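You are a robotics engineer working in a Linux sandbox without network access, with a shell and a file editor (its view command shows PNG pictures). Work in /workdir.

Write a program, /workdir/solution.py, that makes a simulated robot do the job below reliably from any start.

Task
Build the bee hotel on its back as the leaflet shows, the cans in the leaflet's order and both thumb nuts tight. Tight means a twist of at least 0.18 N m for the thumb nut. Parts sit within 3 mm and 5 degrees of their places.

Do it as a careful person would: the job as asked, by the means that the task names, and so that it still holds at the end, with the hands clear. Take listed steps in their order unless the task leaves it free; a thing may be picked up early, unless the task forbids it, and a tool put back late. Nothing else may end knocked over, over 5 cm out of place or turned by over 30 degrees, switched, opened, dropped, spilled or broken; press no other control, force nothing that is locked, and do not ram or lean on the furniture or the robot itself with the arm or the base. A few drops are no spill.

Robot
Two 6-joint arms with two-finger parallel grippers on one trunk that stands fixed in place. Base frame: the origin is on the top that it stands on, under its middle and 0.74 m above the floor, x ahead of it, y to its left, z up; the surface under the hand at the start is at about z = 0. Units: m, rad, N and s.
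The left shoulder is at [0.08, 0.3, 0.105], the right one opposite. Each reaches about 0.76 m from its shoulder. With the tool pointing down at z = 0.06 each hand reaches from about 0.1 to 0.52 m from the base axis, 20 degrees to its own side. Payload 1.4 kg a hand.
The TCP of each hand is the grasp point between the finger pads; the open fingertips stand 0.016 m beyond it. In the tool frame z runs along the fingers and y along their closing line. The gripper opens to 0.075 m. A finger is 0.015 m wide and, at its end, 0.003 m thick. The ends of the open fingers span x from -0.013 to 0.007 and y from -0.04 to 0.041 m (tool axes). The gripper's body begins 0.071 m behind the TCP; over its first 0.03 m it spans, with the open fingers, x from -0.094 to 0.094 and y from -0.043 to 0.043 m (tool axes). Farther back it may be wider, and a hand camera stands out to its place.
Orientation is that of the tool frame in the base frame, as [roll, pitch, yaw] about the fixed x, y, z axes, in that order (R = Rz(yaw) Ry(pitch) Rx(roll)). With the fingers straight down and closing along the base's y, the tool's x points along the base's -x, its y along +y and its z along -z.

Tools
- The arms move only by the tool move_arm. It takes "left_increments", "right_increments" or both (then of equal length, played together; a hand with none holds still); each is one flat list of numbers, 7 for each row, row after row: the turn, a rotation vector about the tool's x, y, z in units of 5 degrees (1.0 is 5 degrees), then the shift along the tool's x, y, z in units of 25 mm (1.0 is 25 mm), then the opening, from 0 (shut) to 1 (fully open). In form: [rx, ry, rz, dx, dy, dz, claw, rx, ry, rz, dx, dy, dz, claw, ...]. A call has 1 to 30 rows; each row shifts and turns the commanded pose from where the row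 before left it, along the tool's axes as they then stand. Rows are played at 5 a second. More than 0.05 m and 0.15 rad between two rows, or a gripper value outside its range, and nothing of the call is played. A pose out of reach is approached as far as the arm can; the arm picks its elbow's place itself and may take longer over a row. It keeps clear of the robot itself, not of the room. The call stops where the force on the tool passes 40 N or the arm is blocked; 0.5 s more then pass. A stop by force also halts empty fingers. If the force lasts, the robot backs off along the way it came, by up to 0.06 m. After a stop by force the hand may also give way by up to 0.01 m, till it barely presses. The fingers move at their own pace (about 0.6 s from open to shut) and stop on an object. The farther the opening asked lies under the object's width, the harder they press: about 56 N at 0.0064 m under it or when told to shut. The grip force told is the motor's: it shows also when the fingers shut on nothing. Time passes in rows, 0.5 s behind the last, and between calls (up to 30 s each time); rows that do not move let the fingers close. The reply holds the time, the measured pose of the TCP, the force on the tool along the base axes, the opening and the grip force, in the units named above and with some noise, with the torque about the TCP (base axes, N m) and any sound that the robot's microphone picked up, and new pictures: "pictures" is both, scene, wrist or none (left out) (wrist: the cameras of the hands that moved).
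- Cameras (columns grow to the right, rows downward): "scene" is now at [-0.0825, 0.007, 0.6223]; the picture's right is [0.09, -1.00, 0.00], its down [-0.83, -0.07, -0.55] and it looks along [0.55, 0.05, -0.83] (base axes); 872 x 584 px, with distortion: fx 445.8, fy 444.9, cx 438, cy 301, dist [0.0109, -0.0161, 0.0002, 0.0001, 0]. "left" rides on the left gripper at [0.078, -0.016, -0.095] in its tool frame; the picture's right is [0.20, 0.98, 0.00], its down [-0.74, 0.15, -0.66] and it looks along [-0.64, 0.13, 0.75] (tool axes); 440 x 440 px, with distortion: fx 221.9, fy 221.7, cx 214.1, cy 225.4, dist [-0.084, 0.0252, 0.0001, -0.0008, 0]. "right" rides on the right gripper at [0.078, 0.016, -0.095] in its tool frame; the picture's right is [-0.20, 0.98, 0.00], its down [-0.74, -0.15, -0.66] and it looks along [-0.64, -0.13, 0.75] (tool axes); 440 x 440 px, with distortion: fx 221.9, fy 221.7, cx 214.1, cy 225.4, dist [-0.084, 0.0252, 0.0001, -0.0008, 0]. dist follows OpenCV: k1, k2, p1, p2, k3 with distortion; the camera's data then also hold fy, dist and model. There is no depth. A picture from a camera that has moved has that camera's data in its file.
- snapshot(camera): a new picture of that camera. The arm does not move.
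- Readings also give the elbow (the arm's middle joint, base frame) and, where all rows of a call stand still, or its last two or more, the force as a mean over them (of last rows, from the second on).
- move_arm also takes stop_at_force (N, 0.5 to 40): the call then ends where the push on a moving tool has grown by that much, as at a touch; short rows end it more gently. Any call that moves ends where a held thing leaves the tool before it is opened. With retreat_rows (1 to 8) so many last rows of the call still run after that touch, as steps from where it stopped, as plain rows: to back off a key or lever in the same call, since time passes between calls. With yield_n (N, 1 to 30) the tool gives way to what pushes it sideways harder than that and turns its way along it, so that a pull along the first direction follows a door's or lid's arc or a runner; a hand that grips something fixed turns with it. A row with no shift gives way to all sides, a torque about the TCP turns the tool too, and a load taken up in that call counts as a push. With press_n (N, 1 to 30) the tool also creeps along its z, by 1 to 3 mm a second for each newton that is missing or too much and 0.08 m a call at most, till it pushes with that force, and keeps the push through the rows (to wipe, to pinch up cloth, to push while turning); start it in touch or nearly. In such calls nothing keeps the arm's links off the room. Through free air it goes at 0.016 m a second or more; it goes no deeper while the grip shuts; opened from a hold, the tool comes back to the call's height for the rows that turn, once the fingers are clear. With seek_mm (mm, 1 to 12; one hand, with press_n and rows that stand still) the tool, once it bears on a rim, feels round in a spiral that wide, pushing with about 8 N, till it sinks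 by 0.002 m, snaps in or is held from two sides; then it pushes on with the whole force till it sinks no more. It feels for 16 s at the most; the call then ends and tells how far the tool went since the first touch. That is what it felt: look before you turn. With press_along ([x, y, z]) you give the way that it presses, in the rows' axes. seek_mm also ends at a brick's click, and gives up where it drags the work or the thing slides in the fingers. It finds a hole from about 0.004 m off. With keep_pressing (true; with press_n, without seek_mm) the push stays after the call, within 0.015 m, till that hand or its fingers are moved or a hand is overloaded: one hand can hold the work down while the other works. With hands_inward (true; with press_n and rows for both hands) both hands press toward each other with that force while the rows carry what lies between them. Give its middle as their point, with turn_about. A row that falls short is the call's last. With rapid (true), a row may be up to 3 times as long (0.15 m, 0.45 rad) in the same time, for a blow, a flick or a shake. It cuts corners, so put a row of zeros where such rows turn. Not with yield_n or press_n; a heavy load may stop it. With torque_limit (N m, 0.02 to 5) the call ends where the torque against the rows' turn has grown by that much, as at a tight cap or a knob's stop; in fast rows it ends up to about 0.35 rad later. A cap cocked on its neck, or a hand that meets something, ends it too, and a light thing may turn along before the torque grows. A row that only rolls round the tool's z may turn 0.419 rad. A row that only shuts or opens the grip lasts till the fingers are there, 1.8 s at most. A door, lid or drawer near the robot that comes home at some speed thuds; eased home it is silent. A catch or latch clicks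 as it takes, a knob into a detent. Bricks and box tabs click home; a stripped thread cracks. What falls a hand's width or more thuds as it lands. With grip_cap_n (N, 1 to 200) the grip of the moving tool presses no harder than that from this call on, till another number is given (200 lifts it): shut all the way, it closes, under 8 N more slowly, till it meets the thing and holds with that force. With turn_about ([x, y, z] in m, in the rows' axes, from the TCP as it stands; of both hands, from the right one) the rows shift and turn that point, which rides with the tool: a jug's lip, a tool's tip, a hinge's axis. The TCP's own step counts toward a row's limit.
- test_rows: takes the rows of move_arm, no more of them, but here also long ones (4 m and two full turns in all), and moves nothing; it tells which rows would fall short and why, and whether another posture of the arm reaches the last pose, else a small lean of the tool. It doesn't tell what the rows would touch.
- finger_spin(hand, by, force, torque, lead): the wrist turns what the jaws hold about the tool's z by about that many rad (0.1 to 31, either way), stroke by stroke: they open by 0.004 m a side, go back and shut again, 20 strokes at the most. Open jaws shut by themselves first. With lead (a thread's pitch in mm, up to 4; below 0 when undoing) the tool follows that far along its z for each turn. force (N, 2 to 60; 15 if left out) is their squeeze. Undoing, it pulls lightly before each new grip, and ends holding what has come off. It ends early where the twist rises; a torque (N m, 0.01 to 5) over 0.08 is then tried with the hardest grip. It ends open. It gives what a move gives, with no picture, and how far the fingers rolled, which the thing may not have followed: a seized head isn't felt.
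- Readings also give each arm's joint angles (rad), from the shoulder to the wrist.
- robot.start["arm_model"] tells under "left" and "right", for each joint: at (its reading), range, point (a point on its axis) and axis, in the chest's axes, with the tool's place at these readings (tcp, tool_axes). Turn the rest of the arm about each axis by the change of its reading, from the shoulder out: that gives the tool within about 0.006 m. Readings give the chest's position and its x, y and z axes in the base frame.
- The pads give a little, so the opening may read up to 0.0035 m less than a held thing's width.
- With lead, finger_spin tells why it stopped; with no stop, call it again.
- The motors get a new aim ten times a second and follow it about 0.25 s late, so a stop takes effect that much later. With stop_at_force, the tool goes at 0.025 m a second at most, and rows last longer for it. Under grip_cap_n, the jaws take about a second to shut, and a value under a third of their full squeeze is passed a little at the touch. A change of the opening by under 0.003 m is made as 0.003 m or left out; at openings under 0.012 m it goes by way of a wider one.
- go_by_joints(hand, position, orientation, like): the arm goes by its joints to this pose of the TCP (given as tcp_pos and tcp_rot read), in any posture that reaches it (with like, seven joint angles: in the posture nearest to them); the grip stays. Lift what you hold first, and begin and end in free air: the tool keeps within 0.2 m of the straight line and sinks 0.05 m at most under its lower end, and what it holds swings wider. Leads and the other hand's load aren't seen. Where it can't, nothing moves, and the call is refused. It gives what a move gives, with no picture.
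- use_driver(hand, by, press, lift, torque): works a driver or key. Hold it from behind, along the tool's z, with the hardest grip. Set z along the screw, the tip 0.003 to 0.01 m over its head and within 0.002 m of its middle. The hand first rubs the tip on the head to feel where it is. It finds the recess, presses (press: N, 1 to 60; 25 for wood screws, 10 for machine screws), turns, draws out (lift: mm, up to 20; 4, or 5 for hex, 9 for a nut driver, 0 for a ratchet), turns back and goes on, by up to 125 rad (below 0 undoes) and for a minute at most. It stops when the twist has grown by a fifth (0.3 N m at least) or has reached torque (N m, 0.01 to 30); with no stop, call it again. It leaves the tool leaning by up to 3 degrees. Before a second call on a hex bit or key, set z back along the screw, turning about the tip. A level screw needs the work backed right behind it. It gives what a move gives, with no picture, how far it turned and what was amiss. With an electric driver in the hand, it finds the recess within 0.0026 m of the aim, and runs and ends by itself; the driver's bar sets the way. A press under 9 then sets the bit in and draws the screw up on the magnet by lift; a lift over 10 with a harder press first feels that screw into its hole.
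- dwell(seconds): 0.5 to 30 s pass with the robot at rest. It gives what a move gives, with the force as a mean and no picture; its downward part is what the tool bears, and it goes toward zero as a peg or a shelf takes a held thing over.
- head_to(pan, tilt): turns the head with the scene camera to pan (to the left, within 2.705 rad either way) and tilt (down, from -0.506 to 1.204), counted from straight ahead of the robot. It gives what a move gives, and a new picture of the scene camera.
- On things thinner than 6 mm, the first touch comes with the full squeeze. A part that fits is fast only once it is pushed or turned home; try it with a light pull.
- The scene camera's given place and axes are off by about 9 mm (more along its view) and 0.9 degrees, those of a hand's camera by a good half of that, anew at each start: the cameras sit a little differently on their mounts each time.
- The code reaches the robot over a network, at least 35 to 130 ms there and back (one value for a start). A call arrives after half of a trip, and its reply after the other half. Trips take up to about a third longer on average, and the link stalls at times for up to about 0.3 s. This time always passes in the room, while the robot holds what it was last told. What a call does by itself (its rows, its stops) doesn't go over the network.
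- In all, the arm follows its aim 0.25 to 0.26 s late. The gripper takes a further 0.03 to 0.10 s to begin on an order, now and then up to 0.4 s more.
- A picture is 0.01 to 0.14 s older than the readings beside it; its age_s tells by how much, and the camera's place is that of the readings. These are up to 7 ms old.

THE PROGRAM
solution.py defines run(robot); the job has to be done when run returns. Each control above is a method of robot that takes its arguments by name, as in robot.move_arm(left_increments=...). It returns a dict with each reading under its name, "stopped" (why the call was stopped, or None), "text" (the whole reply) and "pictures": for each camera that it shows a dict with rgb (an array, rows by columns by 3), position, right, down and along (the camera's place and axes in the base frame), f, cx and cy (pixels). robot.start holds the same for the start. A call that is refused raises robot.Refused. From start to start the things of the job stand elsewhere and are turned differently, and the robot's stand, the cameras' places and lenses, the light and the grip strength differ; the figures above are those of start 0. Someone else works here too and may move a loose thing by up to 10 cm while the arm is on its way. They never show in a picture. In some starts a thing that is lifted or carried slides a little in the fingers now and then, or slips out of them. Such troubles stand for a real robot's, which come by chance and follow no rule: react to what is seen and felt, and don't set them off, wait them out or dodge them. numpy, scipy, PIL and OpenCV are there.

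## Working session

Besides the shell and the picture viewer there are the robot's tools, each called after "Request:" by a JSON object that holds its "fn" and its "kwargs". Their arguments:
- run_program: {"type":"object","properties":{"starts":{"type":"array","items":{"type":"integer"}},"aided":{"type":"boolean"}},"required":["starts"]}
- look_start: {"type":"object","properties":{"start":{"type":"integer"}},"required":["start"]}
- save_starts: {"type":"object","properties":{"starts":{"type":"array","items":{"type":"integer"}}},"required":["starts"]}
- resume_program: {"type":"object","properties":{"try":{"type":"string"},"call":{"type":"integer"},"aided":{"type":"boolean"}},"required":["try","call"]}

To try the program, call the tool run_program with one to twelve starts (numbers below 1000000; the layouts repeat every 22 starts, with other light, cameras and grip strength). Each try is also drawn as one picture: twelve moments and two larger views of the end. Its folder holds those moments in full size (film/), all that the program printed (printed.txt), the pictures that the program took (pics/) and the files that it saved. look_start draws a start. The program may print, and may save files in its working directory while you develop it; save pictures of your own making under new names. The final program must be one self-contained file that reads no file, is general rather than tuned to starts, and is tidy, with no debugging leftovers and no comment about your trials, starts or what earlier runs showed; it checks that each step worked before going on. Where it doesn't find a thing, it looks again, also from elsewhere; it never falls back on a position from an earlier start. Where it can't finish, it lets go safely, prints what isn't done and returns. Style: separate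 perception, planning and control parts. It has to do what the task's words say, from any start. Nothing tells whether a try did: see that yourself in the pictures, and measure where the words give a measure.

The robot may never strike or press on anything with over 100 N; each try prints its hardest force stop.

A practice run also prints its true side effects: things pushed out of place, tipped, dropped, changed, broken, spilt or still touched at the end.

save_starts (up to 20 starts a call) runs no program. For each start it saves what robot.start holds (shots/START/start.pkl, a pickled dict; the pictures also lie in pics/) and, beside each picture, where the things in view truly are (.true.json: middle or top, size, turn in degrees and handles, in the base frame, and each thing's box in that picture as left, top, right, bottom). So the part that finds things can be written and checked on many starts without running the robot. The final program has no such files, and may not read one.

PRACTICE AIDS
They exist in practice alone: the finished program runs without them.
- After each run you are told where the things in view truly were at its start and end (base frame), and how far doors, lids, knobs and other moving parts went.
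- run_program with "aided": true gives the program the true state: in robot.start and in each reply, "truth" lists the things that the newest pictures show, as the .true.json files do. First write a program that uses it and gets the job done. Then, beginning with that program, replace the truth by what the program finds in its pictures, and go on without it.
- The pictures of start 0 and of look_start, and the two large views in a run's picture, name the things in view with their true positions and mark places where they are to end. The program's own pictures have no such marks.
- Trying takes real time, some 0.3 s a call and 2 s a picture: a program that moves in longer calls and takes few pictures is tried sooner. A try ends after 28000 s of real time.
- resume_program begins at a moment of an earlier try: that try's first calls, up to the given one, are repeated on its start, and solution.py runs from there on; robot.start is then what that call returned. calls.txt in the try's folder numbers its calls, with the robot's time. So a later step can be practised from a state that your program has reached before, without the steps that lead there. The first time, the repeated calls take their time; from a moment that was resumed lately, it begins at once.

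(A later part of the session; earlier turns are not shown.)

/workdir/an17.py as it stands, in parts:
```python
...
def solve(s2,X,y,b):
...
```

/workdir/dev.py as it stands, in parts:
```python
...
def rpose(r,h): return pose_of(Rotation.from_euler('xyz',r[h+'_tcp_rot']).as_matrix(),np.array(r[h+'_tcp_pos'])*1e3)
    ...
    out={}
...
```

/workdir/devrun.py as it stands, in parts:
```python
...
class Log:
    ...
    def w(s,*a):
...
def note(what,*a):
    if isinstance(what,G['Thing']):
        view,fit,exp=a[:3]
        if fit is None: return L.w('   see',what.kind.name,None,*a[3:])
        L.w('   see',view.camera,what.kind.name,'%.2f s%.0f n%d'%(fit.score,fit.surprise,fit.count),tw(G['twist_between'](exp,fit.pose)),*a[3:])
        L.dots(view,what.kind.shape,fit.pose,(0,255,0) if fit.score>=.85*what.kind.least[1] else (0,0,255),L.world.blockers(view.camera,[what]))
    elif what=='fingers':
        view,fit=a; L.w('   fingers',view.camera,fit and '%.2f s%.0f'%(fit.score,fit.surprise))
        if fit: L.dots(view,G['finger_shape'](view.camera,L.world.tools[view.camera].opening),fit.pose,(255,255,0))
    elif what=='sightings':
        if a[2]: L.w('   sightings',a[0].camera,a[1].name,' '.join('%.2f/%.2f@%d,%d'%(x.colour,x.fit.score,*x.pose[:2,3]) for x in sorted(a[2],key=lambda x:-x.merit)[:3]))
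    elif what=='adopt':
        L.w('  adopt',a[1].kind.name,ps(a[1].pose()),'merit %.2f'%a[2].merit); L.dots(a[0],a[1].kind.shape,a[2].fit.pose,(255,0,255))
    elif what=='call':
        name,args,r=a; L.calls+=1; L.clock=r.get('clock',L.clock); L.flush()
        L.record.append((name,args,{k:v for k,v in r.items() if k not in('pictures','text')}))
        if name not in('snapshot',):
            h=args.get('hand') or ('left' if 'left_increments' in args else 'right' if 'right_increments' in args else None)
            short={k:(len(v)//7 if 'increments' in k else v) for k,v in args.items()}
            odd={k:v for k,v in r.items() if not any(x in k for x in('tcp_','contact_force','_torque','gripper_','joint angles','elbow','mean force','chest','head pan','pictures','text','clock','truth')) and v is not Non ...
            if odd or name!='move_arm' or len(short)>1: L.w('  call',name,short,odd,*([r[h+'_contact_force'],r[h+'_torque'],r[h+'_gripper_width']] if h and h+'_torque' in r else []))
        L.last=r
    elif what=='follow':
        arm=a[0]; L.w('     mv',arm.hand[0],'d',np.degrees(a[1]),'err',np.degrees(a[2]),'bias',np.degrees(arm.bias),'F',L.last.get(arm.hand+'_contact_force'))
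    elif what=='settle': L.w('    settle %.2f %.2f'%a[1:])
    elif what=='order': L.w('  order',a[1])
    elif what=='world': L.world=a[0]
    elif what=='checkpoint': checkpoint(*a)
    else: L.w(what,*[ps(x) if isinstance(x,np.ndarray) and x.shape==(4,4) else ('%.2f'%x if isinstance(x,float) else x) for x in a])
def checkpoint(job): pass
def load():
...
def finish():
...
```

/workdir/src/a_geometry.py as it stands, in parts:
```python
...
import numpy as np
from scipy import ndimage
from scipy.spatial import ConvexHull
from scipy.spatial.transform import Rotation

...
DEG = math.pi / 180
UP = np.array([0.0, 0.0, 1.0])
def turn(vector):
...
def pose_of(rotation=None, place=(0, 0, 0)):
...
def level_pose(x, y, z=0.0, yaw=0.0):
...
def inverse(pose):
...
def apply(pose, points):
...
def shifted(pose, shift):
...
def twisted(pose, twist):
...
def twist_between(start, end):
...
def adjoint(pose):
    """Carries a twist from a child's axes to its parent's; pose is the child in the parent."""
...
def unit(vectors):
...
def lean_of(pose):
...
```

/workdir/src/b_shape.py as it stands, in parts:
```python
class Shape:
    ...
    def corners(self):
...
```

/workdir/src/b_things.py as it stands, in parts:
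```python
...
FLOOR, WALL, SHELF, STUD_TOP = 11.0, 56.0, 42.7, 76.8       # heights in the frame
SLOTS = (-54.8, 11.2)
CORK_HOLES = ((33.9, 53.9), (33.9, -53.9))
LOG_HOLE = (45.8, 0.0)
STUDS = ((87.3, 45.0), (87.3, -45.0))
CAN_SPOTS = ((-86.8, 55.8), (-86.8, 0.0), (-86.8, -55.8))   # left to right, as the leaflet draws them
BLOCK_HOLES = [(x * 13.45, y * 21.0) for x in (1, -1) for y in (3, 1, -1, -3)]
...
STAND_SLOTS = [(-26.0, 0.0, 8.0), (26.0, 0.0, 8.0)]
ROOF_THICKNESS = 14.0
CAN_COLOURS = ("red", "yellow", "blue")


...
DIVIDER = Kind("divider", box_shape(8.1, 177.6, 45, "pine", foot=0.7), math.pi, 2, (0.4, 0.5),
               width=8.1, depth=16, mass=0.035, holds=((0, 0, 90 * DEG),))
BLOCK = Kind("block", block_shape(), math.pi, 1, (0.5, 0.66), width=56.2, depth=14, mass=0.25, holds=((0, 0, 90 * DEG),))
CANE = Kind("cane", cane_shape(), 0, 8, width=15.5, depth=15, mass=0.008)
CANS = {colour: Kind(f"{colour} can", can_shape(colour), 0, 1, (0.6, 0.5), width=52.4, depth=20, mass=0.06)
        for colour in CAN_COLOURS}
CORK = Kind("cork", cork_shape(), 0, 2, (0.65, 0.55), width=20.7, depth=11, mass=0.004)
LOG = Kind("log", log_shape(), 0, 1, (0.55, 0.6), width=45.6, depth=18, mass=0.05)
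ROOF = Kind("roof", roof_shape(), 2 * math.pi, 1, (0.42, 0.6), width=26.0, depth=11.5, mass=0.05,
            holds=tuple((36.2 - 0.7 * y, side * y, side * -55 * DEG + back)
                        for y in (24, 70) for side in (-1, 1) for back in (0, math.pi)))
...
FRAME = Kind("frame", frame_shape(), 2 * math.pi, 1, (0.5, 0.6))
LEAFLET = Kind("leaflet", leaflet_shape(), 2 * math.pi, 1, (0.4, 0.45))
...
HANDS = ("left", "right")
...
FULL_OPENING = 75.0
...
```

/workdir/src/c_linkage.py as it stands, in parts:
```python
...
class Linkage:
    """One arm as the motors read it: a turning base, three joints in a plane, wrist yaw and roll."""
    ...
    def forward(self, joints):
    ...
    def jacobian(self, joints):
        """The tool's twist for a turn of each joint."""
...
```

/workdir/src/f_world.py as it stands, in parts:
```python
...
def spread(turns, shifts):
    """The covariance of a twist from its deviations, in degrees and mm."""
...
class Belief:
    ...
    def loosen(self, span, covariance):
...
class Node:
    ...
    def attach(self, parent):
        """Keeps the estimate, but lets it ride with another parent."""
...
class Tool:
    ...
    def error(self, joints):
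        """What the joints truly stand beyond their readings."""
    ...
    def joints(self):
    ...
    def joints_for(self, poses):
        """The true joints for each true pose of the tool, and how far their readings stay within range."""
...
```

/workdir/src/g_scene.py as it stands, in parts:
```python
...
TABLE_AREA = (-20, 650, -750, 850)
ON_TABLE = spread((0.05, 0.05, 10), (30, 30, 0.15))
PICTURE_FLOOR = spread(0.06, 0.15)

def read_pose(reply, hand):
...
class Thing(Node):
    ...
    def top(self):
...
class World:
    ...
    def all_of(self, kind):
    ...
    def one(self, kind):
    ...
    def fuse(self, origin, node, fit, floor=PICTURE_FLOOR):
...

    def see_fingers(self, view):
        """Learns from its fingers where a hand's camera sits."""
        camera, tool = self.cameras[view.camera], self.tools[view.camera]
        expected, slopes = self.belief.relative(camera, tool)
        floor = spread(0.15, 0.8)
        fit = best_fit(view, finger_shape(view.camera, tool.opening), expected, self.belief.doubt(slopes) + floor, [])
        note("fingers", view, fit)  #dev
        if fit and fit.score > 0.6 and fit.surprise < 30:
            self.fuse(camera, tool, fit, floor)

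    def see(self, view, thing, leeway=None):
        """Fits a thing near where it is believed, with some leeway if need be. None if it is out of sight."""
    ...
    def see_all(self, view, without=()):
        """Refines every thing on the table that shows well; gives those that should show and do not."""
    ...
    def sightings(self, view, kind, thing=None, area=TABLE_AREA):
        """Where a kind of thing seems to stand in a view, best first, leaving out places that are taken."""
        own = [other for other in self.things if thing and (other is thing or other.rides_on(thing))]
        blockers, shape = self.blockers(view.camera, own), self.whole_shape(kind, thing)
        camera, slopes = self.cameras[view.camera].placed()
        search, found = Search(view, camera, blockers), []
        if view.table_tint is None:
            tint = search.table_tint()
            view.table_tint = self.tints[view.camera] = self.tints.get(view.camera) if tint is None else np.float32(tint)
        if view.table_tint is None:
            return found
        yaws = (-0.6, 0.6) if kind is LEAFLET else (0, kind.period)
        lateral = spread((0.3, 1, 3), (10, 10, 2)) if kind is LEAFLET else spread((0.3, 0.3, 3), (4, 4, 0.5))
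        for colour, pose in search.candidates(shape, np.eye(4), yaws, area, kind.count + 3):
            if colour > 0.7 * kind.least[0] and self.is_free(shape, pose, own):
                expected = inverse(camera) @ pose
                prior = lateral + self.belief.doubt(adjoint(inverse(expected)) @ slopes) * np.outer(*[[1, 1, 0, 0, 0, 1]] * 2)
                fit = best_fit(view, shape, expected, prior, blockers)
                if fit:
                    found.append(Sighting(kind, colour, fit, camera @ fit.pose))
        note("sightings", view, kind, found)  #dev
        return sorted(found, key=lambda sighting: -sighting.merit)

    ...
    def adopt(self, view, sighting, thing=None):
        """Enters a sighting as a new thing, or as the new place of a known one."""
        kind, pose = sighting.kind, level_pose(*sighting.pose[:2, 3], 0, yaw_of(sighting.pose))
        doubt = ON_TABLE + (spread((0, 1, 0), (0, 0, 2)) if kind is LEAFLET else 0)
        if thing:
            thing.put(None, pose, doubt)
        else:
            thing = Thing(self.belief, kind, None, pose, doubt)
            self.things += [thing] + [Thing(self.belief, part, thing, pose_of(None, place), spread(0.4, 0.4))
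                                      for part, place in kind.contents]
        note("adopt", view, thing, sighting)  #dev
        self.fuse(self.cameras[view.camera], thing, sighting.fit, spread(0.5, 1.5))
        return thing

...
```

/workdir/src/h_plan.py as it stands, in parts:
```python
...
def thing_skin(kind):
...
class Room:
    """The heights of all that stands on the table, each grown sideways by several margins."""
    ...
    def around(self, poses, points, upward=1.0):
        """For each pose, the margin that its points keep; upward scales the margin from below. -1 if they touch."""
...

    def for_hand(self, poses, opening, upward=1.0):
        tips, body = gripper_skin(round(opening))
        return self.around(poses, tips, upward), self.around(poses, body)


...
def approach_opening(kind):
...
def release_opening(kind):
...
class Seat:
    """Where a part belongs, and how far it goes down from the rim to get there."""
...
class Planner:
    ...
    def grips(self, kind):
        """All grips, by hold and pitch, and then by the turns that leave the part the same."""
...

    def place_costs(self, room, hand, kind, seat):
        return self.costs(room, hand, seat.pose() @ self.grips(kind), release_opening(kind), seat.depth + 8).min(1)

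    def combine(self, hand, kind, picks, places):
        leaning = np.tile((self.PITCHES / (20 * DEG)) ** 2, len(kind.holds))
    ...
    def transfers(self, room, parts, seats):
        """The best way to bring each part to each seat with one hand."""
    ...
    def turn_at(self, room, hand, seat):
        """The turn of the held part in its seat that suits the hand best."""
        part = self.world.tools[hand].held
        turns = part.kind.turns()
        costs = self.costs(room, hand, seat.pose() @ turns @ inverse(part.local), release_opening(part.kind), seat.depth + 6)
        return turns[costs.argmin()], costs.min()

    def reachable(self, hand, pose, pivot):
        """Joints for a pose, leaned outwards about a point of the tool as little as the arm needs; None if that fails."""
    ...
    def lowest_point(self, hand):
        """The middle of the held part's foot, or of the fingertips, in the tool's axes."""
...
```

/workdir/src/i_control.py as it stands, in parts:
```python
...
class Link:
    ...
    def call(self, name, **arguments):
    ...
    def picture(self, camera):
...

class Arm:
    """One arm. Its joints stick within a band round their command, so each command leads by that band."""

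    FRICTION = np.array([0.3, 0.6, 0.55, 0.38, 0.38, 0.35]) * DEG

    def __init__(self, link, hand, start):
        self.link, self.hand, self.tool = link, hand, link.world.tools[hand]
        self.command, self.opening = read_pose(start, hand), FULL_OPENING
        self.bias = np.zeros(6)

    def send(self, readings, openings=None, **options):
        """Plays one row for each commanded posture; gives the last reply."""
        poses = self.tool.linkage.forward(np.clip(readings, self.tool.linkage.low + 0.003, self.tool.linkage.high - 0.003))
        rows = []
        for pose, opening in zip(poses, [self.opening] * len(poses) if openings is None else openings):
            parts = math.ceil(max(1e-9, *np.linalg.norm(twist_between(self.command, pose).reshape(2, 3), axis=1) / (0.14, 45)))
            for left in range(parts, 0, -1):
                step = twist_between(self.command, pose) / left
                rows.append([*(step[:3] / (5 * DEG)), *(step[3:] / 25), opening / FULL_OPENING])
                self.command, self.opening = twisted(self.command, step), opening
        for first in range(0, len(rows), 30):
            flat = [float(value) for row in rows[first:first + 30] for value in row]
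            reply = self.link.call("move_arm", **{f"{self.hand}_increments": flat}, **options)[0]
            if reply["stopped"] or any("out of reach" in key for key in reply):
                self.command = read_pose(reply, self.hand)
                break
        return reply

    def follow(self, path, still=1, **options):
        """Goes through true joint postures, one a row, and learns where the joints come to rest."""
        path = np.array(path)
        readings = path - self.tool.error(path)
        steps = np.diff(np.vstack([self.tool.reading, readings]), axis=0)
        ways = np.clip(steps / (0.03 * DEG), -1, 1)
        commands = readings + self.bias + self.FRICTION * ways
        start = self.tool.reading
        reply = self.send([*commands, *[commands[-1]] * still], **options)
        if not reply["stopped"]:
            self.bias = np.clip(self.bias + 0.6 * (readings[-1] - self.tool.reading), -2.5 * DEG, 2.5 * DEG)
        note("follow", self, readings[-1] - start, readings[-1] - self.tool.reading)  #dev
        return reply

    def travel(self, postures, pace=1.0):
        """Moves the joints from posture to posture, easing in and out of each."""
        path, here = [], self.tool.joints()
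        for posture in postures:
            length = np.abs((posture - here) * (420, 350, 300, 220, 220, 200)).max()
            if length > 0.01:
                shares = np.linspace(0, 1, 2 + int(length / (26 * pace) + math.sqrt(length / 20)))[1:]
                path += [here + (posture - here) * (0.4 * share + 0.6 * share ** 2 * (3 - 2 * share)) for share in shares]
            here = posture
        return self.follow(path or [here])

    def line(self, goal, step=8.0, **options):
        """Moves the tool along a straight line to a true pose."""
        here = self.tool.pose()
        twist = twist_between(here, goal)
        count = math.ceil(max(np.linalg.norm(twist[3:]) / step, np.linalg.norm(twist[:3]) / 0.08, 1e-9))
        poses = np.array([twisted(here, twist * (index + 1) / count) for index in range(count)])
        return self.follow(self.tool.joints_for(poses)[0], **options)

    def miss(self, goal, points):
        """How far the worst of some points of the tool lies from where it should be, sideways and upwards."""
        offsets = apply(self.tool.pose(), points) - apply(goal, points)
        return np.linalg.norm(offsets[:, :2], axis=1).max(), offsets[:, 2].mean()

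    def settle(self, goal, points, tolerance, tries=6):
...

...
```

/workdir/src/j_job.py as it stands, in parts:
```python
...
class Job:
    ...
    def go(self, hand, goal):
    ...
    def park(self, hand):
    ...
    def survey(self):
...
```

View /workdir/tmp/a.png

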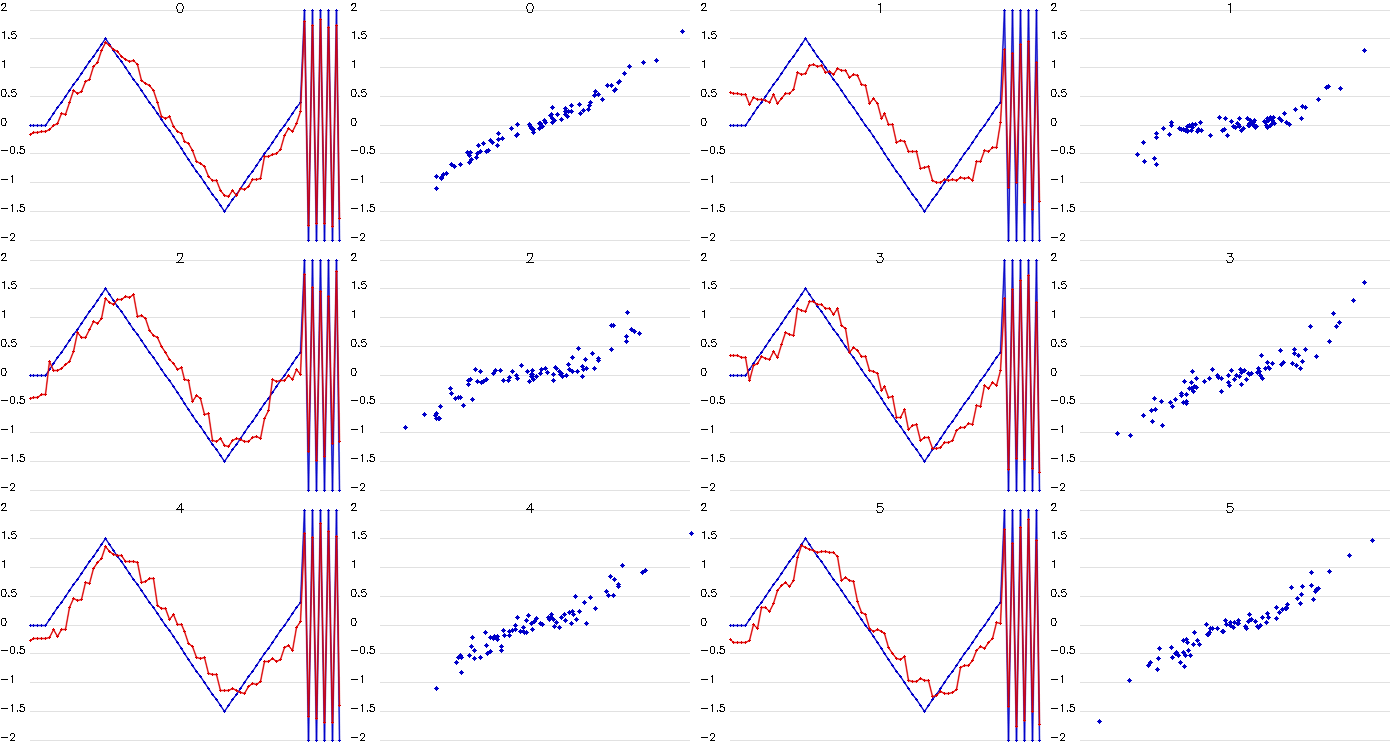

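```bash
cd /workdir; ls src runs; python3 - <<'E'
from dev import *
from scipy.optimize import least_squares
d=pickle.load(open('shots/0/start.pkl','rb')); L=Linkage(d,'left')
for run,n in (('010',79),('007',129)):
    o=pickle.load(open(f'runs/{run}_start0/id.pkl','rb')); C=np.array([x[0] for x in o]); Q=np.array([x[1] for x in o])
    R=pickle.load(open(f'runs/{run}_start0/record.pkl','rb')); J=L.jacobian(L.solve(rpose(R[-1][2],'left'))[0]); E=[]
    for j in range(6):
        u=C[n:,j]-Q[n-1:-1,j]; dq=Q[n:,j]-Q[n-1:-1,j]
        g=lambda p,u:(u+p[1])-p[0]*np.tanh((u+p[1])*p[2]/p[0])
        s=least_squares(lambda p:g(p,u)-dq,[.4,0,.8]); print(run,j,s.x,s.fun.std().round(3)); E.append(s.fun)
    X=np.array(E).T*DEG@J.T/[DEG,DEG,DEG,1,1,1]; print('cart',X.std(0))
E
```

```text
runs:
003_start0
004_start0
004_start1
004_start2
005_start0
005_start1
005_start10
006_start0
007_start0
008_start0
009_start0
010_start0

src:
a_geometry.py
b_shape.py
b_things.py
c_linkage.py
d_view.py
e_search.py
f_world.py
g_scene.py
h_plan.py
i_control.py
j_job.py
010 0 [ 0.33 -0.02  0.57] 0.073
010 1 [0.71 0.07 1.09] 0.103
010 2 [0.57 0.1  1.15] 0.129
010 3 [ 0.41 -0.02  0.89] 0.14
010 4 [ 0.36 -0.02  0.76] 0.119
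010 5 [ 0.31 -0.04  0.88] 0.112
cart [0.11 0.17 0.12 0.57 0.39 0.54]
007 0 [ 0.33 -0.09  0.53] 0.131
007 1 [ 0.94 -0.03  0.87] 0.117
007 2 [0.6  0.31 1.08] 0.192
007 3 [ 0.5  -0.08  0.58] 0.151
007 4 [ 0.37 -0.12  0.83] 0.129
007 5 [ 0.31 -0.18  0.86] 0.134
cart [0.11 0.16 0.1  0.74 0.67 0.72]
```

```bash
cd /workdir; cat > ed.py <<'E'
def sub(f,a,b,n=1):
    f='/workdir/src/'+f if '/' not in f else f
    s=open(f).read(); assert s.count(a)==n,(f,a[:60],s.count(a)); open(f,'w').write(s.replace(a,b))
def between(f,a,b,new):
    "replace from the start of a up to the start of b (None: the end)"
    f='/workdir/src/'+f if '/' not in f else f
    s=open(f).read(); assert s.count(a)==1,(f,a,s.count(a)); i=s.index(a); j=len(s) if b is None else s.index(b,i+1); open(f,'w').write(s[:i]+new+s[j:])
E
python3 - <<'E'
from ed import *
between('i_control.py','class Arm:',None,'''class Arm:
    """One arm. Its joints stick within a band round their command, so each command leads by that band."""

    FRICTION = np.array([0.32, 0.66, 0.57, 0.4, 0.36, 0.32]) * DEG
    GIVE = np.array([0.29, 0.1, 0.08, 0.13, 0.16, 0.12]) * DEG     # steps this small need only part of the lead

    def __init__(self, link, hand, start):
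        self.link, self.hand, self.tool = link, hand, link.world.tools[hand]
        self.command, self.opening = read_pose(start, hand), FULL_OPENING
        self.bias = np.zeros(6)

    def commands_for(self, path):
        """The joint commands that bring the arm through true joint postures, and the readings to expect."""
        readings = path - self.tool.error(path)
        steps = np.diff(np.vstack([self.tool.reading, readings]), axis=0)
        commands = readings + self.bias + self.FRICTION * np.tanh(steps / self.GIVE)
        return np.clip(commands, self.tool.linkage.low + 0.003, self.tool.linkage.high - 0.003), readings

    def learn(self, wanted):
        """Shifts later commands by some of what the last one fell short."""
        short = wanted - self.tool.reading
        self.bias = np.clip(self.bias + short * np.interp(np.abs(short), (0.2 * DEG, 0.6 * DEG), (0.2, 0.7)), -0.05, 0.05)

    def send(self, poses, openings=None, **options):
        """Plays rows through commanded poses of the tool; gives the last reply."""
        rows = []
        for pose, opening in zip(poses, [self.opening] * len(poses) if openings is None else openings):
            parts = math.ceil(max(1e-9, *np.linalg.norm(twist_between(self.command, pose).reshape(2, 3), axis=1) / (0.14, 45)))
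            for left in range(parts, 0, -1):
                step = twist_between(self.command, pose) / left
                rows.append([*(step[:3] / (5 * DEG)), *(step[3:] / 25), opening / FULL_OPENING])
                self.command, self.opening = twisted(self.command, step), opening
        for first in range(0, len(rows), 30):
            flat = [float(value) for row in rows[first:first + 30] for value in row]
            reply = self.link.call("move_arm", **{f"{self.hand}_increments": flat}, **options)[0]
            if reply["stopped"] or any("out of reach" in key for key in reply):
                self.command = read_pose(reply, self.hand)
                break
        return reply

    def follow(self, path, opening=None, **options):
        """Goes through true joint postures, one a row."""
        commands, readings = self.commands_for(np.array(path))
        start = self.tool.reading  #dev
        reply = self.send(self.tool.linkage.forward(commands), None if opening is None else [opening] * len(path), **options)
        note("follow", self, readings[-1] - start, readings[-1] - self.tool.reading)  #dev
        return reply

    def travel(self, postures, opening=None):
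        """Moves the joints from posture to posture, easing in and out of each."""
        path, here = [], self.tool.joints()
        for posture in postures:
            length = np.abs((posture - here) * (420, 350, 300, 220, 220, 200)).max()
            if length > 0.01:
                shares = np.linspace(0, 1, 2 + int(length / 32 + math.sqrt(length / 30)))[1:]
                path += [here + (posture - here) * (0.5 * share + 0.5 * share ** 2 * (3 - 2 * share)) for share in shares]
            here = posture
        return self.follow(path or [here], opening)

    def line(self, goal, step=8.0, **options):
        """Moves the tool along a straight line to a true pose."""
        here = self.tool.pose()
        twist = twist_between(here, goal)
        count = math.ceil(max(np.linalg.norm(twist[3:]) / step, np.linalg.norm(twist[:3]) / 0.08, 1e-9))
        poses = np.array([twisted(here, twist * (index + 1) / count) for index in range(count)])
        return self.follow(self.tool.joints_for(poses)[0], **options)

    def nudge(self, goal, free=True):
        """A short step to a true pose. It goes by the joints, which is the most exact way."""
        (command,), (reading,) = self.commands_for(self.tool.joints_for(goal[None])[0])
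        pose = self.tool.linkage.forward(command)
        start = self.tool.reading  #dev
        try:
            reply = self.link.call("go_by_joints", hand=self.hand, position=(pose[:3, 3] / 1000).tolist(),
                                   orientation=Rotation.from_matrix(pose[:3, :3]).as_euler("xyz").tolist(),
                                   like=np.insert(command, 2, 0).tolist())[0]
            self.command = read_pose(reply, self.hand) if reply["stopped"] else pose
        except self.link.robot.Refused as refusal:
            note("refused", str(refusal))  #dev
            reply = self.send([pose])
        if free and not reply["stopped"]:
            self.learn(reading)
        note("follow", self, reading - start, reading - self.tool.reading)  #dev
        return reply

    def miss(self, goal, points):
        """How far the worst of some points of the tool lies sideways from where it should be, and how far above."""
        offsets = apply(self.tool.pose(), points) - apply(goal, points)
        return np.linalg.norm(offsets[:, :2], axis=1).max(), offsets[:, 2].mean()

    def settle(self, goal, points, tolerance, tries=4):
        """Nudges until the points lie within tolerance sideways."""
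        for _ in range(tries):
            self.nudge(goal)
            sideways, upward = self.miss(goal, points)
            note("settle", self, sideways, upward)  #dev
            if sideways < tolerance and abs(upward) < 0.5 + tolerance:
                break

    def set_fingers(self, opening, **options):
        return self.send([self.command] * 2, [opening] * 2, **options)
''')
sub('g_scene.py','''        doubt = ON_TABLE + (spread((0, 1, 0), (0, 0, 2)) if kind is LEAFLET else 0)
''','''        doubt = spread((0.05, 0.05, 10 if kind.period else 0.01), (30, 30, 0.15))
        if kind is LEAFLET:
            doubt += spread((0, 1, 0), (0, 0, 2))
''')
sub('g_scene.py','''ON_TABLE = spread((0.05, 0.05, 10), (30, 30, 0.15))
''','')
sub('g_scene.py','''        lateral = spread((0.3, 1, 3), (10, 10, 2)) if kind is LEAFLET else spread((0.3, 0.3, 3), (4, 4, 0.5))
''','''        lateral = spread((0.3, 1, 3), (10, 10, 2)) if kind is LEAFLET else spread((0.3, 0.3, 3 if kind.period else 0.01), (4, 4, 0.5))
''')
sub('g_scene.py','''    def see_fingers(self, view):''','''    def grasp(self, hand, part):
        """The fingers have shut on a part: it rides with the tool now, square between them."""
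        tool = self.tools[hand]
        part.attach(tool)
        tool.held = part
        self.belief.loosen(part.span, spread((1.2, 1.2, 2.0 if part.kind.period else 0.01), (1.2, 1.2, 0.4)))
        grip = inverse(part.local)
        across = unit(grip[:3, 1] * (1, 1, 0))
        x, y, heading = min(part.kind.holds, key=lambda hold: np.linalg.norm(hold[:2] - grip[:2, 3]))
        if part.kind.period:
            face = np.array([-math.sin(heading), math.cos(heading), 0])
            across = face * np.sign(face @ across)
        squared = turn(np.cross(grip[:3, 1], across)) @ grip[:3, :3]
        grip = pose_of(squared, grip[:3, 3] - across * (across @ (grip[:3, 3] - (x, y, 0))))
        slopes = adjoint(inverse(grip))
        information = slopes.T @ np.diag(1 / np.array([0.5 * DEG, 1e3, 0.3 * DEG if part.kind.period else 1e3, 1e3, 0.5, 1e3]) ** 2) @ slopes
        self.fuse(tool, part, Fit(inverse(grip), information, np.zeros(6), 1.0, 0.0, 0))

    def release(self, hand, owner):
        tool = self.tools[hand]
        part, tool.held = tool.held, None
        part.attach(owner)
        self.belief.loosen(part.span, spread((0.7, 0.7, 0.5 if part.kind.period else 0.01), (0.8, 0.8, 1.5)))

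    def see_fingers(self, view):''')
sub('h_plan.py','''    def place_costs(self, room, hand, kind, seat):
        return self.costs(room, hand, seat.pose() @ self.grips(kind), release_opening(kind), seat.depth + 8).min(1)
''','''    def place_costs(self, room, hand, kind, seat):
        rise = room.headroom(kind, seat.pose(), 4) + 6
        return self.costs(room, hand, seat.pose() @ self.grips(kind), release_opening(kind), rise).min(1)
''')
sub('h_plan.py','''release_opening(part.kind), seat.depth + 6)''','''release_opening(part.kind),
                           room.headroom(part.kind, seat.pose(), 4) + 5)''')
sub('h_plan.py','''    def for_hand(self, poses''','''    def headroom(self, kind, pose, margin):
        """How far a part has to rise from a pose until it has this margin all round."""
        rises = np.arange(0, 130, 2.0)
        poses = np.array([shifted(pose, (rise + 1) * UP) for rise in rises])
        return rises[np.argmax(self.around(poses, thing_skin(kind), 0.0) >= margin)]

    def for_hand(self, poses''')
sub('b_things.py','''ROOF_THICKNESS = 14.0
''','''ROOF_THICKNESS = 14.0
BLOCK_SPOT, BLOCK_HOLE_DEPTH = (-21.8, 0.0), 55.0
''')
E
cat >> src/j_job.py <<'E'

    # ---------------------------------------------------------------- looking

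    def look(self, hand, first=(), leeway=None):
        """Takes a picture with a hand. Gives whether each of the first things was seen."""
        world, view = self.world, self.link.picture(hand)
        world.see_all(view, first)
        return [world.see(view, thing, leeway) for thing in first]

    # ---------------------------------------------------------------- handling

    def rise(self, hand, height):
        """Lifts the hand straight up, leaning it only where the arm is too short."""
        arm, pivot = self.arms[hand], self.planner.lowest_point(hand)
        start = arm.tool.pose()
        steps = np.linspace(0, height, 2 + int(height / 10))[1:]
        path = [self.planner.reachable(hand, shifted(start, step * UP), pivot) for step in steps]
        return arm.follow([joints for joints in path if joints is not None] or [arm.tool.joints()])

    def approach(self, hand, pose, opening=None):
        for other in HANDS:
            if other != hand:
                self.park(other)
        goal = self.planner.reachable(hand, pose, self.planner.lowest_point(hand))
        if opening is not None and abs(opening - self.arms[hand].opening) > 1:
            self.arms[hand].set_fingers(opening)
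        return self.go(hand, goal)

    def pick(self, hand, part, grip):
        arm, kind, world = self.arms[hand], part.kind, self.world
        tips = np.array([(0, -kind.width / 2, 10), (0, kind.width / 2, 10)])

        def above(height):
            return shifted(part.pose() @ grip, height * UP)

        self.approach(hand, above(kind.depth + 25), approach_opening(kind))
        seen = self.look(hand, [part], spread((0.3, 0.3, 3 if kind.period else 0.01), (4, 4, 0.3)))
        note("pick", kind.name, hand, seen, part.pose(), "pitch", (math.pi - lean_of(grip)) / DEG)  #dev
        arm.settle(above(kind.depth + 6), tips, 1.5)
        self.look(hand, [part])
        arm.line(above(4))
        arm.settle(above(0), tips, 1.2, 3)
        arm.set_fingers(0)
        note("width", arm.tool.opening)  #dev
        sunk = max(0.0, part.parent.top()[2] - part.pose()[2, 3]) if isinstance(part.parent, Thing) else 0.0
        world.grasp(hand, part)
        self.rise(hand, sunk + 14)
        seen = self.look(hand, [part], spread(3, 3))
        note("held", seen, inverse(part.local))  #dev

    def place(self, hand, seat):
        arm, world = self.arms[hand], self.world
        part = arm.tool.held
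        kind, room = part.kind, Room(world)
        twist, cost = self.planner.turn_at(room, hand, seat)
        clear = room.headroom(kind, seat.pose(), 6)
        foot = kind.shape.corners()
        foot = foot[foot[:, 2] < foot[:, 2].min() + 0.1] * (1 if kind.period else 0)

        def above(height):
            return shifted(seat.pose() @ twist @ inverse(part.local), height * UP)

        def miss():
            return arm.miss(above(0), apply(part.local, foot))

        def look():
            world.belief.loosen(part.span, spread(0.2, 0.2))
            anchors = [seat.owner] if seat.owner else []
            return self.look(hand, [*anchors, part], spread(2, 2))

        note("place", kind.name, cost, seat.pose(), "clear", clear)  #dev
        self.approach(hand, above(max(clear, seat.depth) + 14))
        look()
        arm.settle(above(max(clear, seat.depth) + 8), apply(part.local, foot), 1.5)
        if clear > seat.depth + 4:
            look()
            arm.line(above(seat.depth + 9))
        for attempt in range(6):
            look()
            arm.settle(above(seat.depth + 2.5), apply(part.local, foot), 0.8, 3)
            arm.nudge(above(seat.depth - 4), free=False)
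            note("  enter", miss(), seat.depth)  #dev
            if miss()[1] > seat.depth - 2.5:
                arm.nudge(above(seat.depth - 9), free=False)
                note("  enter", miss(), seat.depth)  #dev
            if miss()[1] < seat.depth - 2.5:
                break
            look()
            arm.nudge(above(seat.depth + 7))
        arm.line(above(-1), 6)
        note("  down", miss())  #dev
        for _ in range(2):
            arm.nudge(above(-5), free=False)
            note("  down", miss())  #dev
        look()
        note("  seen", miss())  #dev
        arm.nudge(shifted(arm.tool.pose(), 0.3 * UP), free=False)
        arm.set_fingers(release_opening(kind))
        world.release(hand, seat.owner)
        self.rise(hand, kind.depth + 18)
        seen = self.look(hand, [part], spread(2, 3))
        note("placed", seen, twist_between(seat.pose() @ twist, part.pose()) / np.r_[DEG, DEG, DEG, 1, 1, 1])  #dev

    def fit_parts(self, parts, seats):
        parts, seats = list(parts), list(seats)
        while seats:
            self.world.see_all(self.link.picture("scene"))
            plans = self.planner.transfers(Room(self.world), parts, seats)
            costs = np.array([[min(plan.cost, 1e3) for plan in row] for row in plans])
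            i, j = max(zip(*linear_sum_assignment(costs ** 2)), key=lambda pair: costs[pair])
            note("plan", parts[i].kind.name, plans[i][j].hand, costs[i, j])  #dev
            part, seat, plan = parts.pop(i), seats.pop(j), plans[i][j]
            if plan.cost < 100:
                self.pick(plan.hand, part, plan.grip)
                self.place(plan.hand, seat)

    def in_frame(self, x, y, rim):
        return Seat(self.world.one(FRAME), level_pose(x, y, FLOOR), rim - FLOOR)

    def build(self):
        world = self.world
        self.fit_parts(world.all_of(DIVIDER), [self.in_frame(x, 0, WALL) for x in SLOTS])
        self.fit_parts(world.all_of(BLOCK), [self.in_frame(*BLOCK_SPOT, WALL)])
        self.fit_parts(world.all_of(CANE), [Seat(world.one(BLOCK), level_pose(x, y, BLOCK.height - BLOCK_HOLE_DEPTH),
                                                 BLOCK_HOLE_DEPTH) for x, y in BLOCK_HOLES])
        for colour, spot in zip(self.colours, CAN_SPOTS):
            self.fit_parts(world.all_of(CANS[colour]), [self.in_frame(*spot, WALL)])
        self.fit_parts(world.all_of(CORK), [self.in_frame(*hole, SHELF) for hole in CORK_HOLES])
        self.fit_parts(world.all_of(LOG), [self.in_frame(*LOG_HOLE, SHELF)])
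        self.fit_parts(world.all_of(ROOF), [Seat(world.one(FRAME), level_pose(STUDS[0][0], 0, WALL), STUD_TOP - WALL)])
E
python3 - <<'E'
from ed import *
sub('a_geometry.py','from scipy import ndimage\n','from scipy import ndimage\nfrom scipy.optimize import linear_sum_assignment\n')
sub('/workdir/devrun.py',"'chest','head pan',","'chest','head pan','joints allow',")
sub('/workdir/devrun.py',"if odd or name!='move_arm' or len(short)>1:","if odd or name not in('move_arm','go_by_joints') or (len(short)>1 and name=='move_arm'):")
sub('/workdir/devrun.py',"('%.2f'%x if isinstance(x,float) else x)","('%.2f'%x if isinstance(x,float) else np.array(x) if isinstance(x,tuple) else x)")
E
cat > solution.py <<'E'
import sys; sys.path.insert(0,'/workdir')
import devrun, traceback, pickle
from devrun import note,L,ps,np
def run(robot):
    m=devrun.load()
    try:
        job=m.Job(robot); job.survey(); w=job.world
        job.fit_parts(w.all_of(m.DIVIDER), [job.in_frame(x, 0, m.WALL) for x in m.SLOTS])
        job.fit_parts(w.all_of(m.BLOCK), [job.in_frame(*m.BLOCK_SPOT, m.WALL)])
        job.fit_parts(w.all_of(m.CANE), [m.Seat(w.one(m.BLOCK), m.level_pose(x, y, 7),55) for x, y in m.BLOCK_HOLES[3:5]])
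    except Exception: traceback.print_exc()
    devrun.finish()
E
```

```text
(no output)
```

Request:
{"fn": "run_program", "kwargs": {"starts": [0]}}

```text
start 0: the program ran to its end; ended at 153 s after 108 calls; force stops 0; side effects: none; picture: runs/011_start0/film.png
truly, at the start (base frame, m): bee hotel frame middle [0.332, 0.076, 0.039], turned -87.0 degrees; divider board middle [0.389, 0.34, 0.031], turned -90.0 degrees; divider board middle [0.441, 0.341, 0.031], turned -90.0 degrees; cane block middle [0.31, 0.295, 0.031], turned -90.0 degrees; bamboo cane middle [0.191, -0.091, 0.042], turned -89.0 degrees; bamboo cane middle [0.233, -0.09, 0.042], turned -89.0 degrees; bamboo cane middle [0.192, -0.135, 0.042], turned -89.0 degrees; bamboo cane middle [0.234, -0.134, 0.042], turned -89.0 degrees; bamboo cane middle [0.193, -0.179, 0.042], turned -89.0 degrees; bamboo cane middle [0.235, -0.178, 0.042], turned -89.0 degrees; bamboo cane middle [0.194, -0.223, 0.042], turned -89.0 degrees; bamboo cane middle [0.236, -0.222, 0.042], turned -89.0 degrees; nesting can middle [0.069, 0.152, 0.036], turned -130.0 degrees; nesting can middle [0.213, 0.244, 0.036], turned -119.0 degrees; nesting can middle [0.14, 0.389, 0.036], turned -132.0 degrees; drilled log middle [0.19, -0.369, 0.027], turned -117.0 degrees
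truly, at the end (base frame, m): bee hotel frame middle [0.332, 0.076, 0.039], turned -87.0 degrees; divider board middle [0.278, 0.071, 0.055], turned 93.0 degrees; divider board middle [0.441, 0.34, 0.031], turned -90.0 degrees; cane block middle [0.31, 0.295, 0.031], turned -90.0 degrees; bamboo cane middle [0.298, 0.359, 0.058], turned 1.0 degrees; bamboo cane middle [0.233, -0.09, 0.042], turned -89.0 degrees; bamboo cane middle [0.324, 0.232, 0.058], turned -30.0 degrees; bamboo cane middle [0.234, -0.134, 0.042], turned -89.0 degrees; bamboo cane middle [0.193, -0.179, 0.042], turned -89.0 degrees; bamboo cane middle [0.235, -0.178, 0.042], turned -89.0 degrees; bamboo cane middle [0.194, -0.223, 0.042], turned -89.0 degrees; bamboo cane middle [0.236, -0.222, 0.042], turned -89.0 degrees; nesting can middle [0.069, 0.152, 0.036], turned -130.0 degrees; nesting can middle [0.213, 0.244, 0.036], turned -119.0 degrees; nesting can middle [0.14, 0.389, 0.036], turned -132.0 degrees; drilled log middle [0.19, -0.369, 0.027], turned -117.0 degrees
calls 108 clock 153.4 real 126 cpu 15
```

```bash
cd /workdir/runs/011_start0; awk '/survey/{f=1} f' log.txt | grep -v -E ' see (scene|left (leaflet|rack|yellow|thumb|red|blue|cork|roof|log)|right (leaflet|yellow|thumb|red|blue|cork|roof|log))| mv ' | cut -c1-190 | head -130
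```

```text
  24   65.5 survey ['blue', 'yellow', 'red'] []
  25   65.5 plan divider left 1000.00
  26   65.5 plan divider left 0.82
  27   67.3 route left 350.96
  29   71.0    see left block 0.85 s5 n219 [-0.21 0.11 -0.10 | -0.9 -4.7 -0.2]
  29   71.0    see left stand 0.29 s1 n84 [0.04 -0.02 0.03 | -0.2 -0.3 0.2]
  29   71.0    see left divider 0.48 s10 n51 [0.01 0.72 -0.13 | 1.3 0.2 -0.3]
  29   71.0    see left divider 0.61 s0 n51 [0.02 -0.09 0.15 | 2.2 0.6 -0.1] loose
  29   71.0 pick divider left [True] (388.6 344.5 7.9 y0.2 l0.1) pitch 0.00
  30   72.0     settle 0.13 -0.32
  31   72.0    see left block 0.82 s6 n210 [0.03 0.03 -0.05 | 0.8 -0.1 -0.2]
  31   72.0    see left stand 0.31 s2 n76 [0.04 -0.01 0.01 | -0.2 -0.3 0.2]
  31   72.0    see left divider 0.49 s1 n54 [0.10 -0.13 0.06 | 0.3 0.1 -0.2]
  33   74.1     settle 0.21 1.22
  34   75.2 width 7.20
  36   76.4    see left block 0.82 s9 n214 [-0.02 0.04 -0.06 | -0.8 -0.4 0.4]
  36   76.4    see left stand 0.22 s0 n78 [-0.01 -0.00 0.02 | 0.1 -0.0 -0.1]
  36   76.4    see left divider 0.62 s2 n43 [0.88 0.06 -0.16 | -0.5 -0.9 0.0]
  36   76.4 held [True] (0.4 1.6 45.9 y-89.9 l179.1)
  36   76.4 place divider 0.06 (277.3 75.7 10.6 y2.9 l0.0) clear 46.00
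  36   76.4 route left 608.96
  39   85.7    see left frame 0.80 s24 n421 [0.07 0.17 0.14 | 0.7 0.4 -0.8]
  39   85.7    see left frame 0.81 s0 n420 [0.16 0.20 0.17 | 0.7 0.5 -0.9] loose
  39   85.7    see left divider 0.68 s6 n43 [-0.34 0.41 0.15 | 0.3 -0.4 -0.0]
  40   86.6     settle 1.72 -1.86
  41   87.4     settle 1.48 -1.47
  42   87.4    see left frame 0.80 s11 n413 [-0.10 -0.01 -0.12 | 0.1 -0.1 0.9]
  42   87.4    see left divider 0.72 s1 n43 [-0.08 0.26 0.07 | 0.1 -0.1 0.0]
  43   88.3     settle 1.25 -0.85
  44   89.2     settle 1.29 -0.57
  45   90.0     settle 0.92 0.47
  46   90.8   enter [ 2.59 44.  ] 45.00
  47   91.5   enter [ 2.19 42.09] 45.00
  48   93.7   down [ 3.04 20.85]
  49   94.5   down [ 2.93 20.72]
  50   95.2   down [ 3.01 20.77]
  51   95.2    see left frame 0.83 s22 n333 [-0.07 0.07 -0.09 | -0.6 -1.0 -1.0]
  51   95.2    see left frame 0.83 s1 n336 [-0.13 0.07 -0.09 | -0.6 -1.0 -1.1] loose
  51   95.2    see left divider 0.14 s0 n37 [0.01 0.05 0.04 | 0.2 -0.0 -0.0]
  51   95.2    see left divider 0.65 s2 n41 [-0.64 -0.19 1.48 | 0.3 2.3 -0.4] loose
  51   95.2   seen [ 4.8  21.37]
  55   98.6    see left frame 0.80 s37 n378 [0.02 -0.07 0.01 | -0.5 0.8 1.6]
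  55   98.6    see left divider 0.66 s1 n52 [0.25 -0.36 -0.11 | 0.1 -0.6 -1.2]
  55   98.6 placed [True] [ 0.13  1.11  1.86 -1.44 -1.99 21.48]
  56   98.6 plan block left 1000.00
  57   98.6 plan cane left 0.86
  58  100.5 route left 234.57
  60  103.4    see left frame 0.68 s1 n58 [-0.10 -0.00 0.03 | 0.1 -0.2 0.2]
  60  103.4    see left cane 0.83 s1 n66 [-0.15 0.01 -0.00 | -0.4 -0.1 -0.0]
  60  103.4 pick cane left [True] (193.3 -132.4 6.0 y-178.7 l0.1) pitch 12.00
  61  104.3     settle 0.99 0.07
  62  104.3    see left frame 0.79 s1 n41 [0.05 -0.00 -0.06 | -0.1 0.2 -0.1]
  62  104.3    see left cane 0.76 s1 n66 [0.03 0.05 0.00 | -0.3 -0.2 0.1]
  64  106.4     settle 1.16 -1.63
  65  107.6 width 14.50
  67  108.9    see left frame 0.75 s2 n46 [0.05 -0.01 -0.05 | -0.3 -0.3 -0.2]
  67  108.9    see left cane 0.69 s1 n59 [1.21 0.02 0.03 | 0.4 0.2 0.1]
  67  108.9 held [True] (0.2 -1.3 72.5 y-75.1 l169.4)
  67  108.9 place cane 0.00 (323.3 234.7 7.2 y0.2 l0.0) clear 54.00
  67  108.9 route left 507.20
  69  113.8    see left frame 0.76 s29 n354 [-0.24 -0.30 -0.19 | 0.3 -1.0 1.6]
  69  113.8    see left stand 0.83 s6 n64 [0.00 0.00 0.10 | -0.7 -0.0 -0.2]
  69  113.8    see left block 0.78 s5 n271 [-0.02 -0.05 -0.06 | -0.1 0.4 0.1]
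  69  113.8    see left cane 0.68 s1 n59 [0.01 0.01 -0.00 | -0.3 -0.0 0.1]
  70  114.7     settle 0.73 -0.84
  71  114.7    see left frame 0.76 s12 n346 [-0.11 -0.11 -0.06 | 0.3 -0.7 0.9]
  71  114.7    see left stand 0.84 s1 n64 [0.02 -0.01 0.03 | 0.1 -0.2 0.1]
  71  114.7    see left block 0.78 s4 n269 [-0.02 -0.07 -0.03 | -0.3 0.1 -0.1]
  71  114.7    see left cane 0.66 s0 n60 [-0.02 -0.03 0.00 | -0.0 -0.1 0.1]
  72  115.6     settle 1.02 -0.26
  73  116.4     settle 0.46 0.02
  74  117.2   enter [ 0.6  51.14] 55
  75  119.5   down [ 1.   14.23]
  76  120.3   down [ 1.2  14.16]
  77  121.1   down [ 1.65 14.02]
  78  121.1    see left frame 0.76 s5 n321 [0.06 0.07 -0.08 | -0.6 0.2 -0.5]
  78  121.1    see left stand 0.61 s1 n33 [0.00 0.00 -0.02 | 0.0 -0.3 -0.1]
  78  121.1    see left block 0.72 s7 n244 [0.00 -0.03 -0.06 | 0.1 -0.1 -0.5]
  78  121.1    see left cane 0.51 s1 n31 [-0.19 -0.07 0.00 | -0.1 0.2 0.2]
  78  121.1    see left cane 0.55 s1 n29 [-0.36 0.36 0.00 | -0.7 0.6 1.1] loose
  78  121.1   seen [ 2.29 14.72]
  82  124.4    see left frame 0.76 s1 n335 [-0.01 -0.03 0.01 | 0.1 0.1 0.3]
  82  124.4    see left block 0.73 s6 n267 [-0.02 -0.05 -0.06 | -0.3 0.3 0.1]
  82  124.4    see left stand 0.69 s0 n42 [0.02 -0.01 0.02 | -0.0 0.0 0.1]
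  82  124.4    see left cane 0.80 s0 n56 [-0.34 -0.15 0.00 | -0.3 0.0 0.0]
  82  124.4 placed [True] [ 1.19  0.32  0.02 -0.92  1.87 15.35]
  83  124.4 plan cane left 0.59
  84  126.0 route left 435.95
  86  130.0    see left frame 0.57 s5 n124 [-0.00 0.00 0.10 | 0.5 0.6 0.3]
  86  130.0    see left cane 0.85 s0 n66 [-0.15 0.00 -0.00 | -0.2 -0.1 0.0]
  86  130.0 pick cane left [True] (192.1 -88.6 6.1 y-178.7 l0.1) pitch 6.00
  87  131.0     settle 0.52 -2.04
  88  131.8     settle 0.74 1.94
  89  131.8    see left frame 0.54 s5 n109 [0.01 0.02 0.06 | 0.6 0.5 0.2]
  89  131.8    see left cane 0.70 s1 n66 [-0.04 0.01 0.00 | -0.1 -0.0 0.1]
  91  133.9     settle 0.46 1.29
  92  135.1 width 14.40
  94  136.5    see left frame 0.56 s2 n117 [-0.05 0.01 0.07 | 0.2 -0.1 0.2]
  94  136.5    see left cane 0.70 s1 n59 [0.85 0.41 -0.01 | -0.1 0.1 0.0]
  94  136.5 held [True] (-0.0 -0.2 73.0 y-75.0 l175.0)
  94  136.5 place cane 0.00 (295.9 360.6 7.1 y0.2 l0.1) clear 54.00
  94  136.5 route left 717.33
  96  143.5    see left frame 0.69 s1 n22 [0.01 -0.01 0.03 | 0.3 0.3 -0.1]
  96  143.5    see left stand 0.84 s3 n33 [-0.02 0.01 -0.00 | -0.4 -0.1 -0.1]
  96  143.5    see left block 0.75 s2 n247 [0.01 -0.03 -0.06 | 0.1 0.2 -0.0]
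  96  143.5    see left cane 0.62 s0 n59 [0.03 0.03 -0.00 | -0.1 -0.1 0.2]
  96  143.5    see left cane 0.68 s3 n57 [-1.26 -0.42 0.01 | 0.5 -1.4 2.8] loose
  97  144.5     settle 0.12 1.08
  98  144.5    see left frame 0.69 s2 n16 [0.01 -0.02 0.04 | 0.5 0.4 -0.0]
  98  144.5    see left stand 0.74 s0 n15 [-0.00 -0.00 -0.00 | 0.0 -0.0 0.0]
  98  144.5    see left block 0.72 s3 n246 [0.01 -0.04 -0.06 | 0.1 0.3 -0.1]
  98  144.5    see left cane 0.70 s0 n57 [0.18 0.08 -0.00 | 0.1 -0.3 0.5]
  99  145.4     settle 0.36 -0.08
 100  146.2   enter [ 0.38 51.3 ] 55
 101  148.5   down [ 1.56 16.74]
 102  149.3   down [ 2.04 16.48]
 103  150.1   down [ 2.2 16.6]
 104  150.1    see left stand 0.68 s1 n12 [-0.01 -0.00 -0.01 | -0.0 -0.2 0.0]
 104  150.1    see left block 0.58 s10 n200 [0.04 -0.02 -0.01 | -0.2 0.1 -0.5]
 104  150.1    see left block 0.70 s1 n200 [-0.02 -0.10 -0.43 | 0.5 -0.1 -1.5] loose
 104  150.1    see left cane 0.46 s0 n29 [-0.04 -0.07 -0.00 | -0.1 0.0 -0.1]
 104  150.1    see left cane 0.49 s0 n28 [-0.16 0.06 -0.00 | -0.2 0.0 -0.2] loose
 104  150.1   seen [ 1.36 18.15]
 108  153.4    see left block 0.68 s7 n249 [0.00 -0.03 -0.03 | -0.0 0.2 0.7]
 108  153.4    see left stand 0.64 s0 n22 [-0.00 -0.00 -0.01 | 0.0 -0.0 0.0]
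 108  153.4    see left cane 0.80 s1 n56 [-0.39 -0.03 0.00 | -0.2 0.1 -1.7]
 108  153.4 placed [True] [ 1.01  0.42  0.42 -1.1   1.2  17.08]
```

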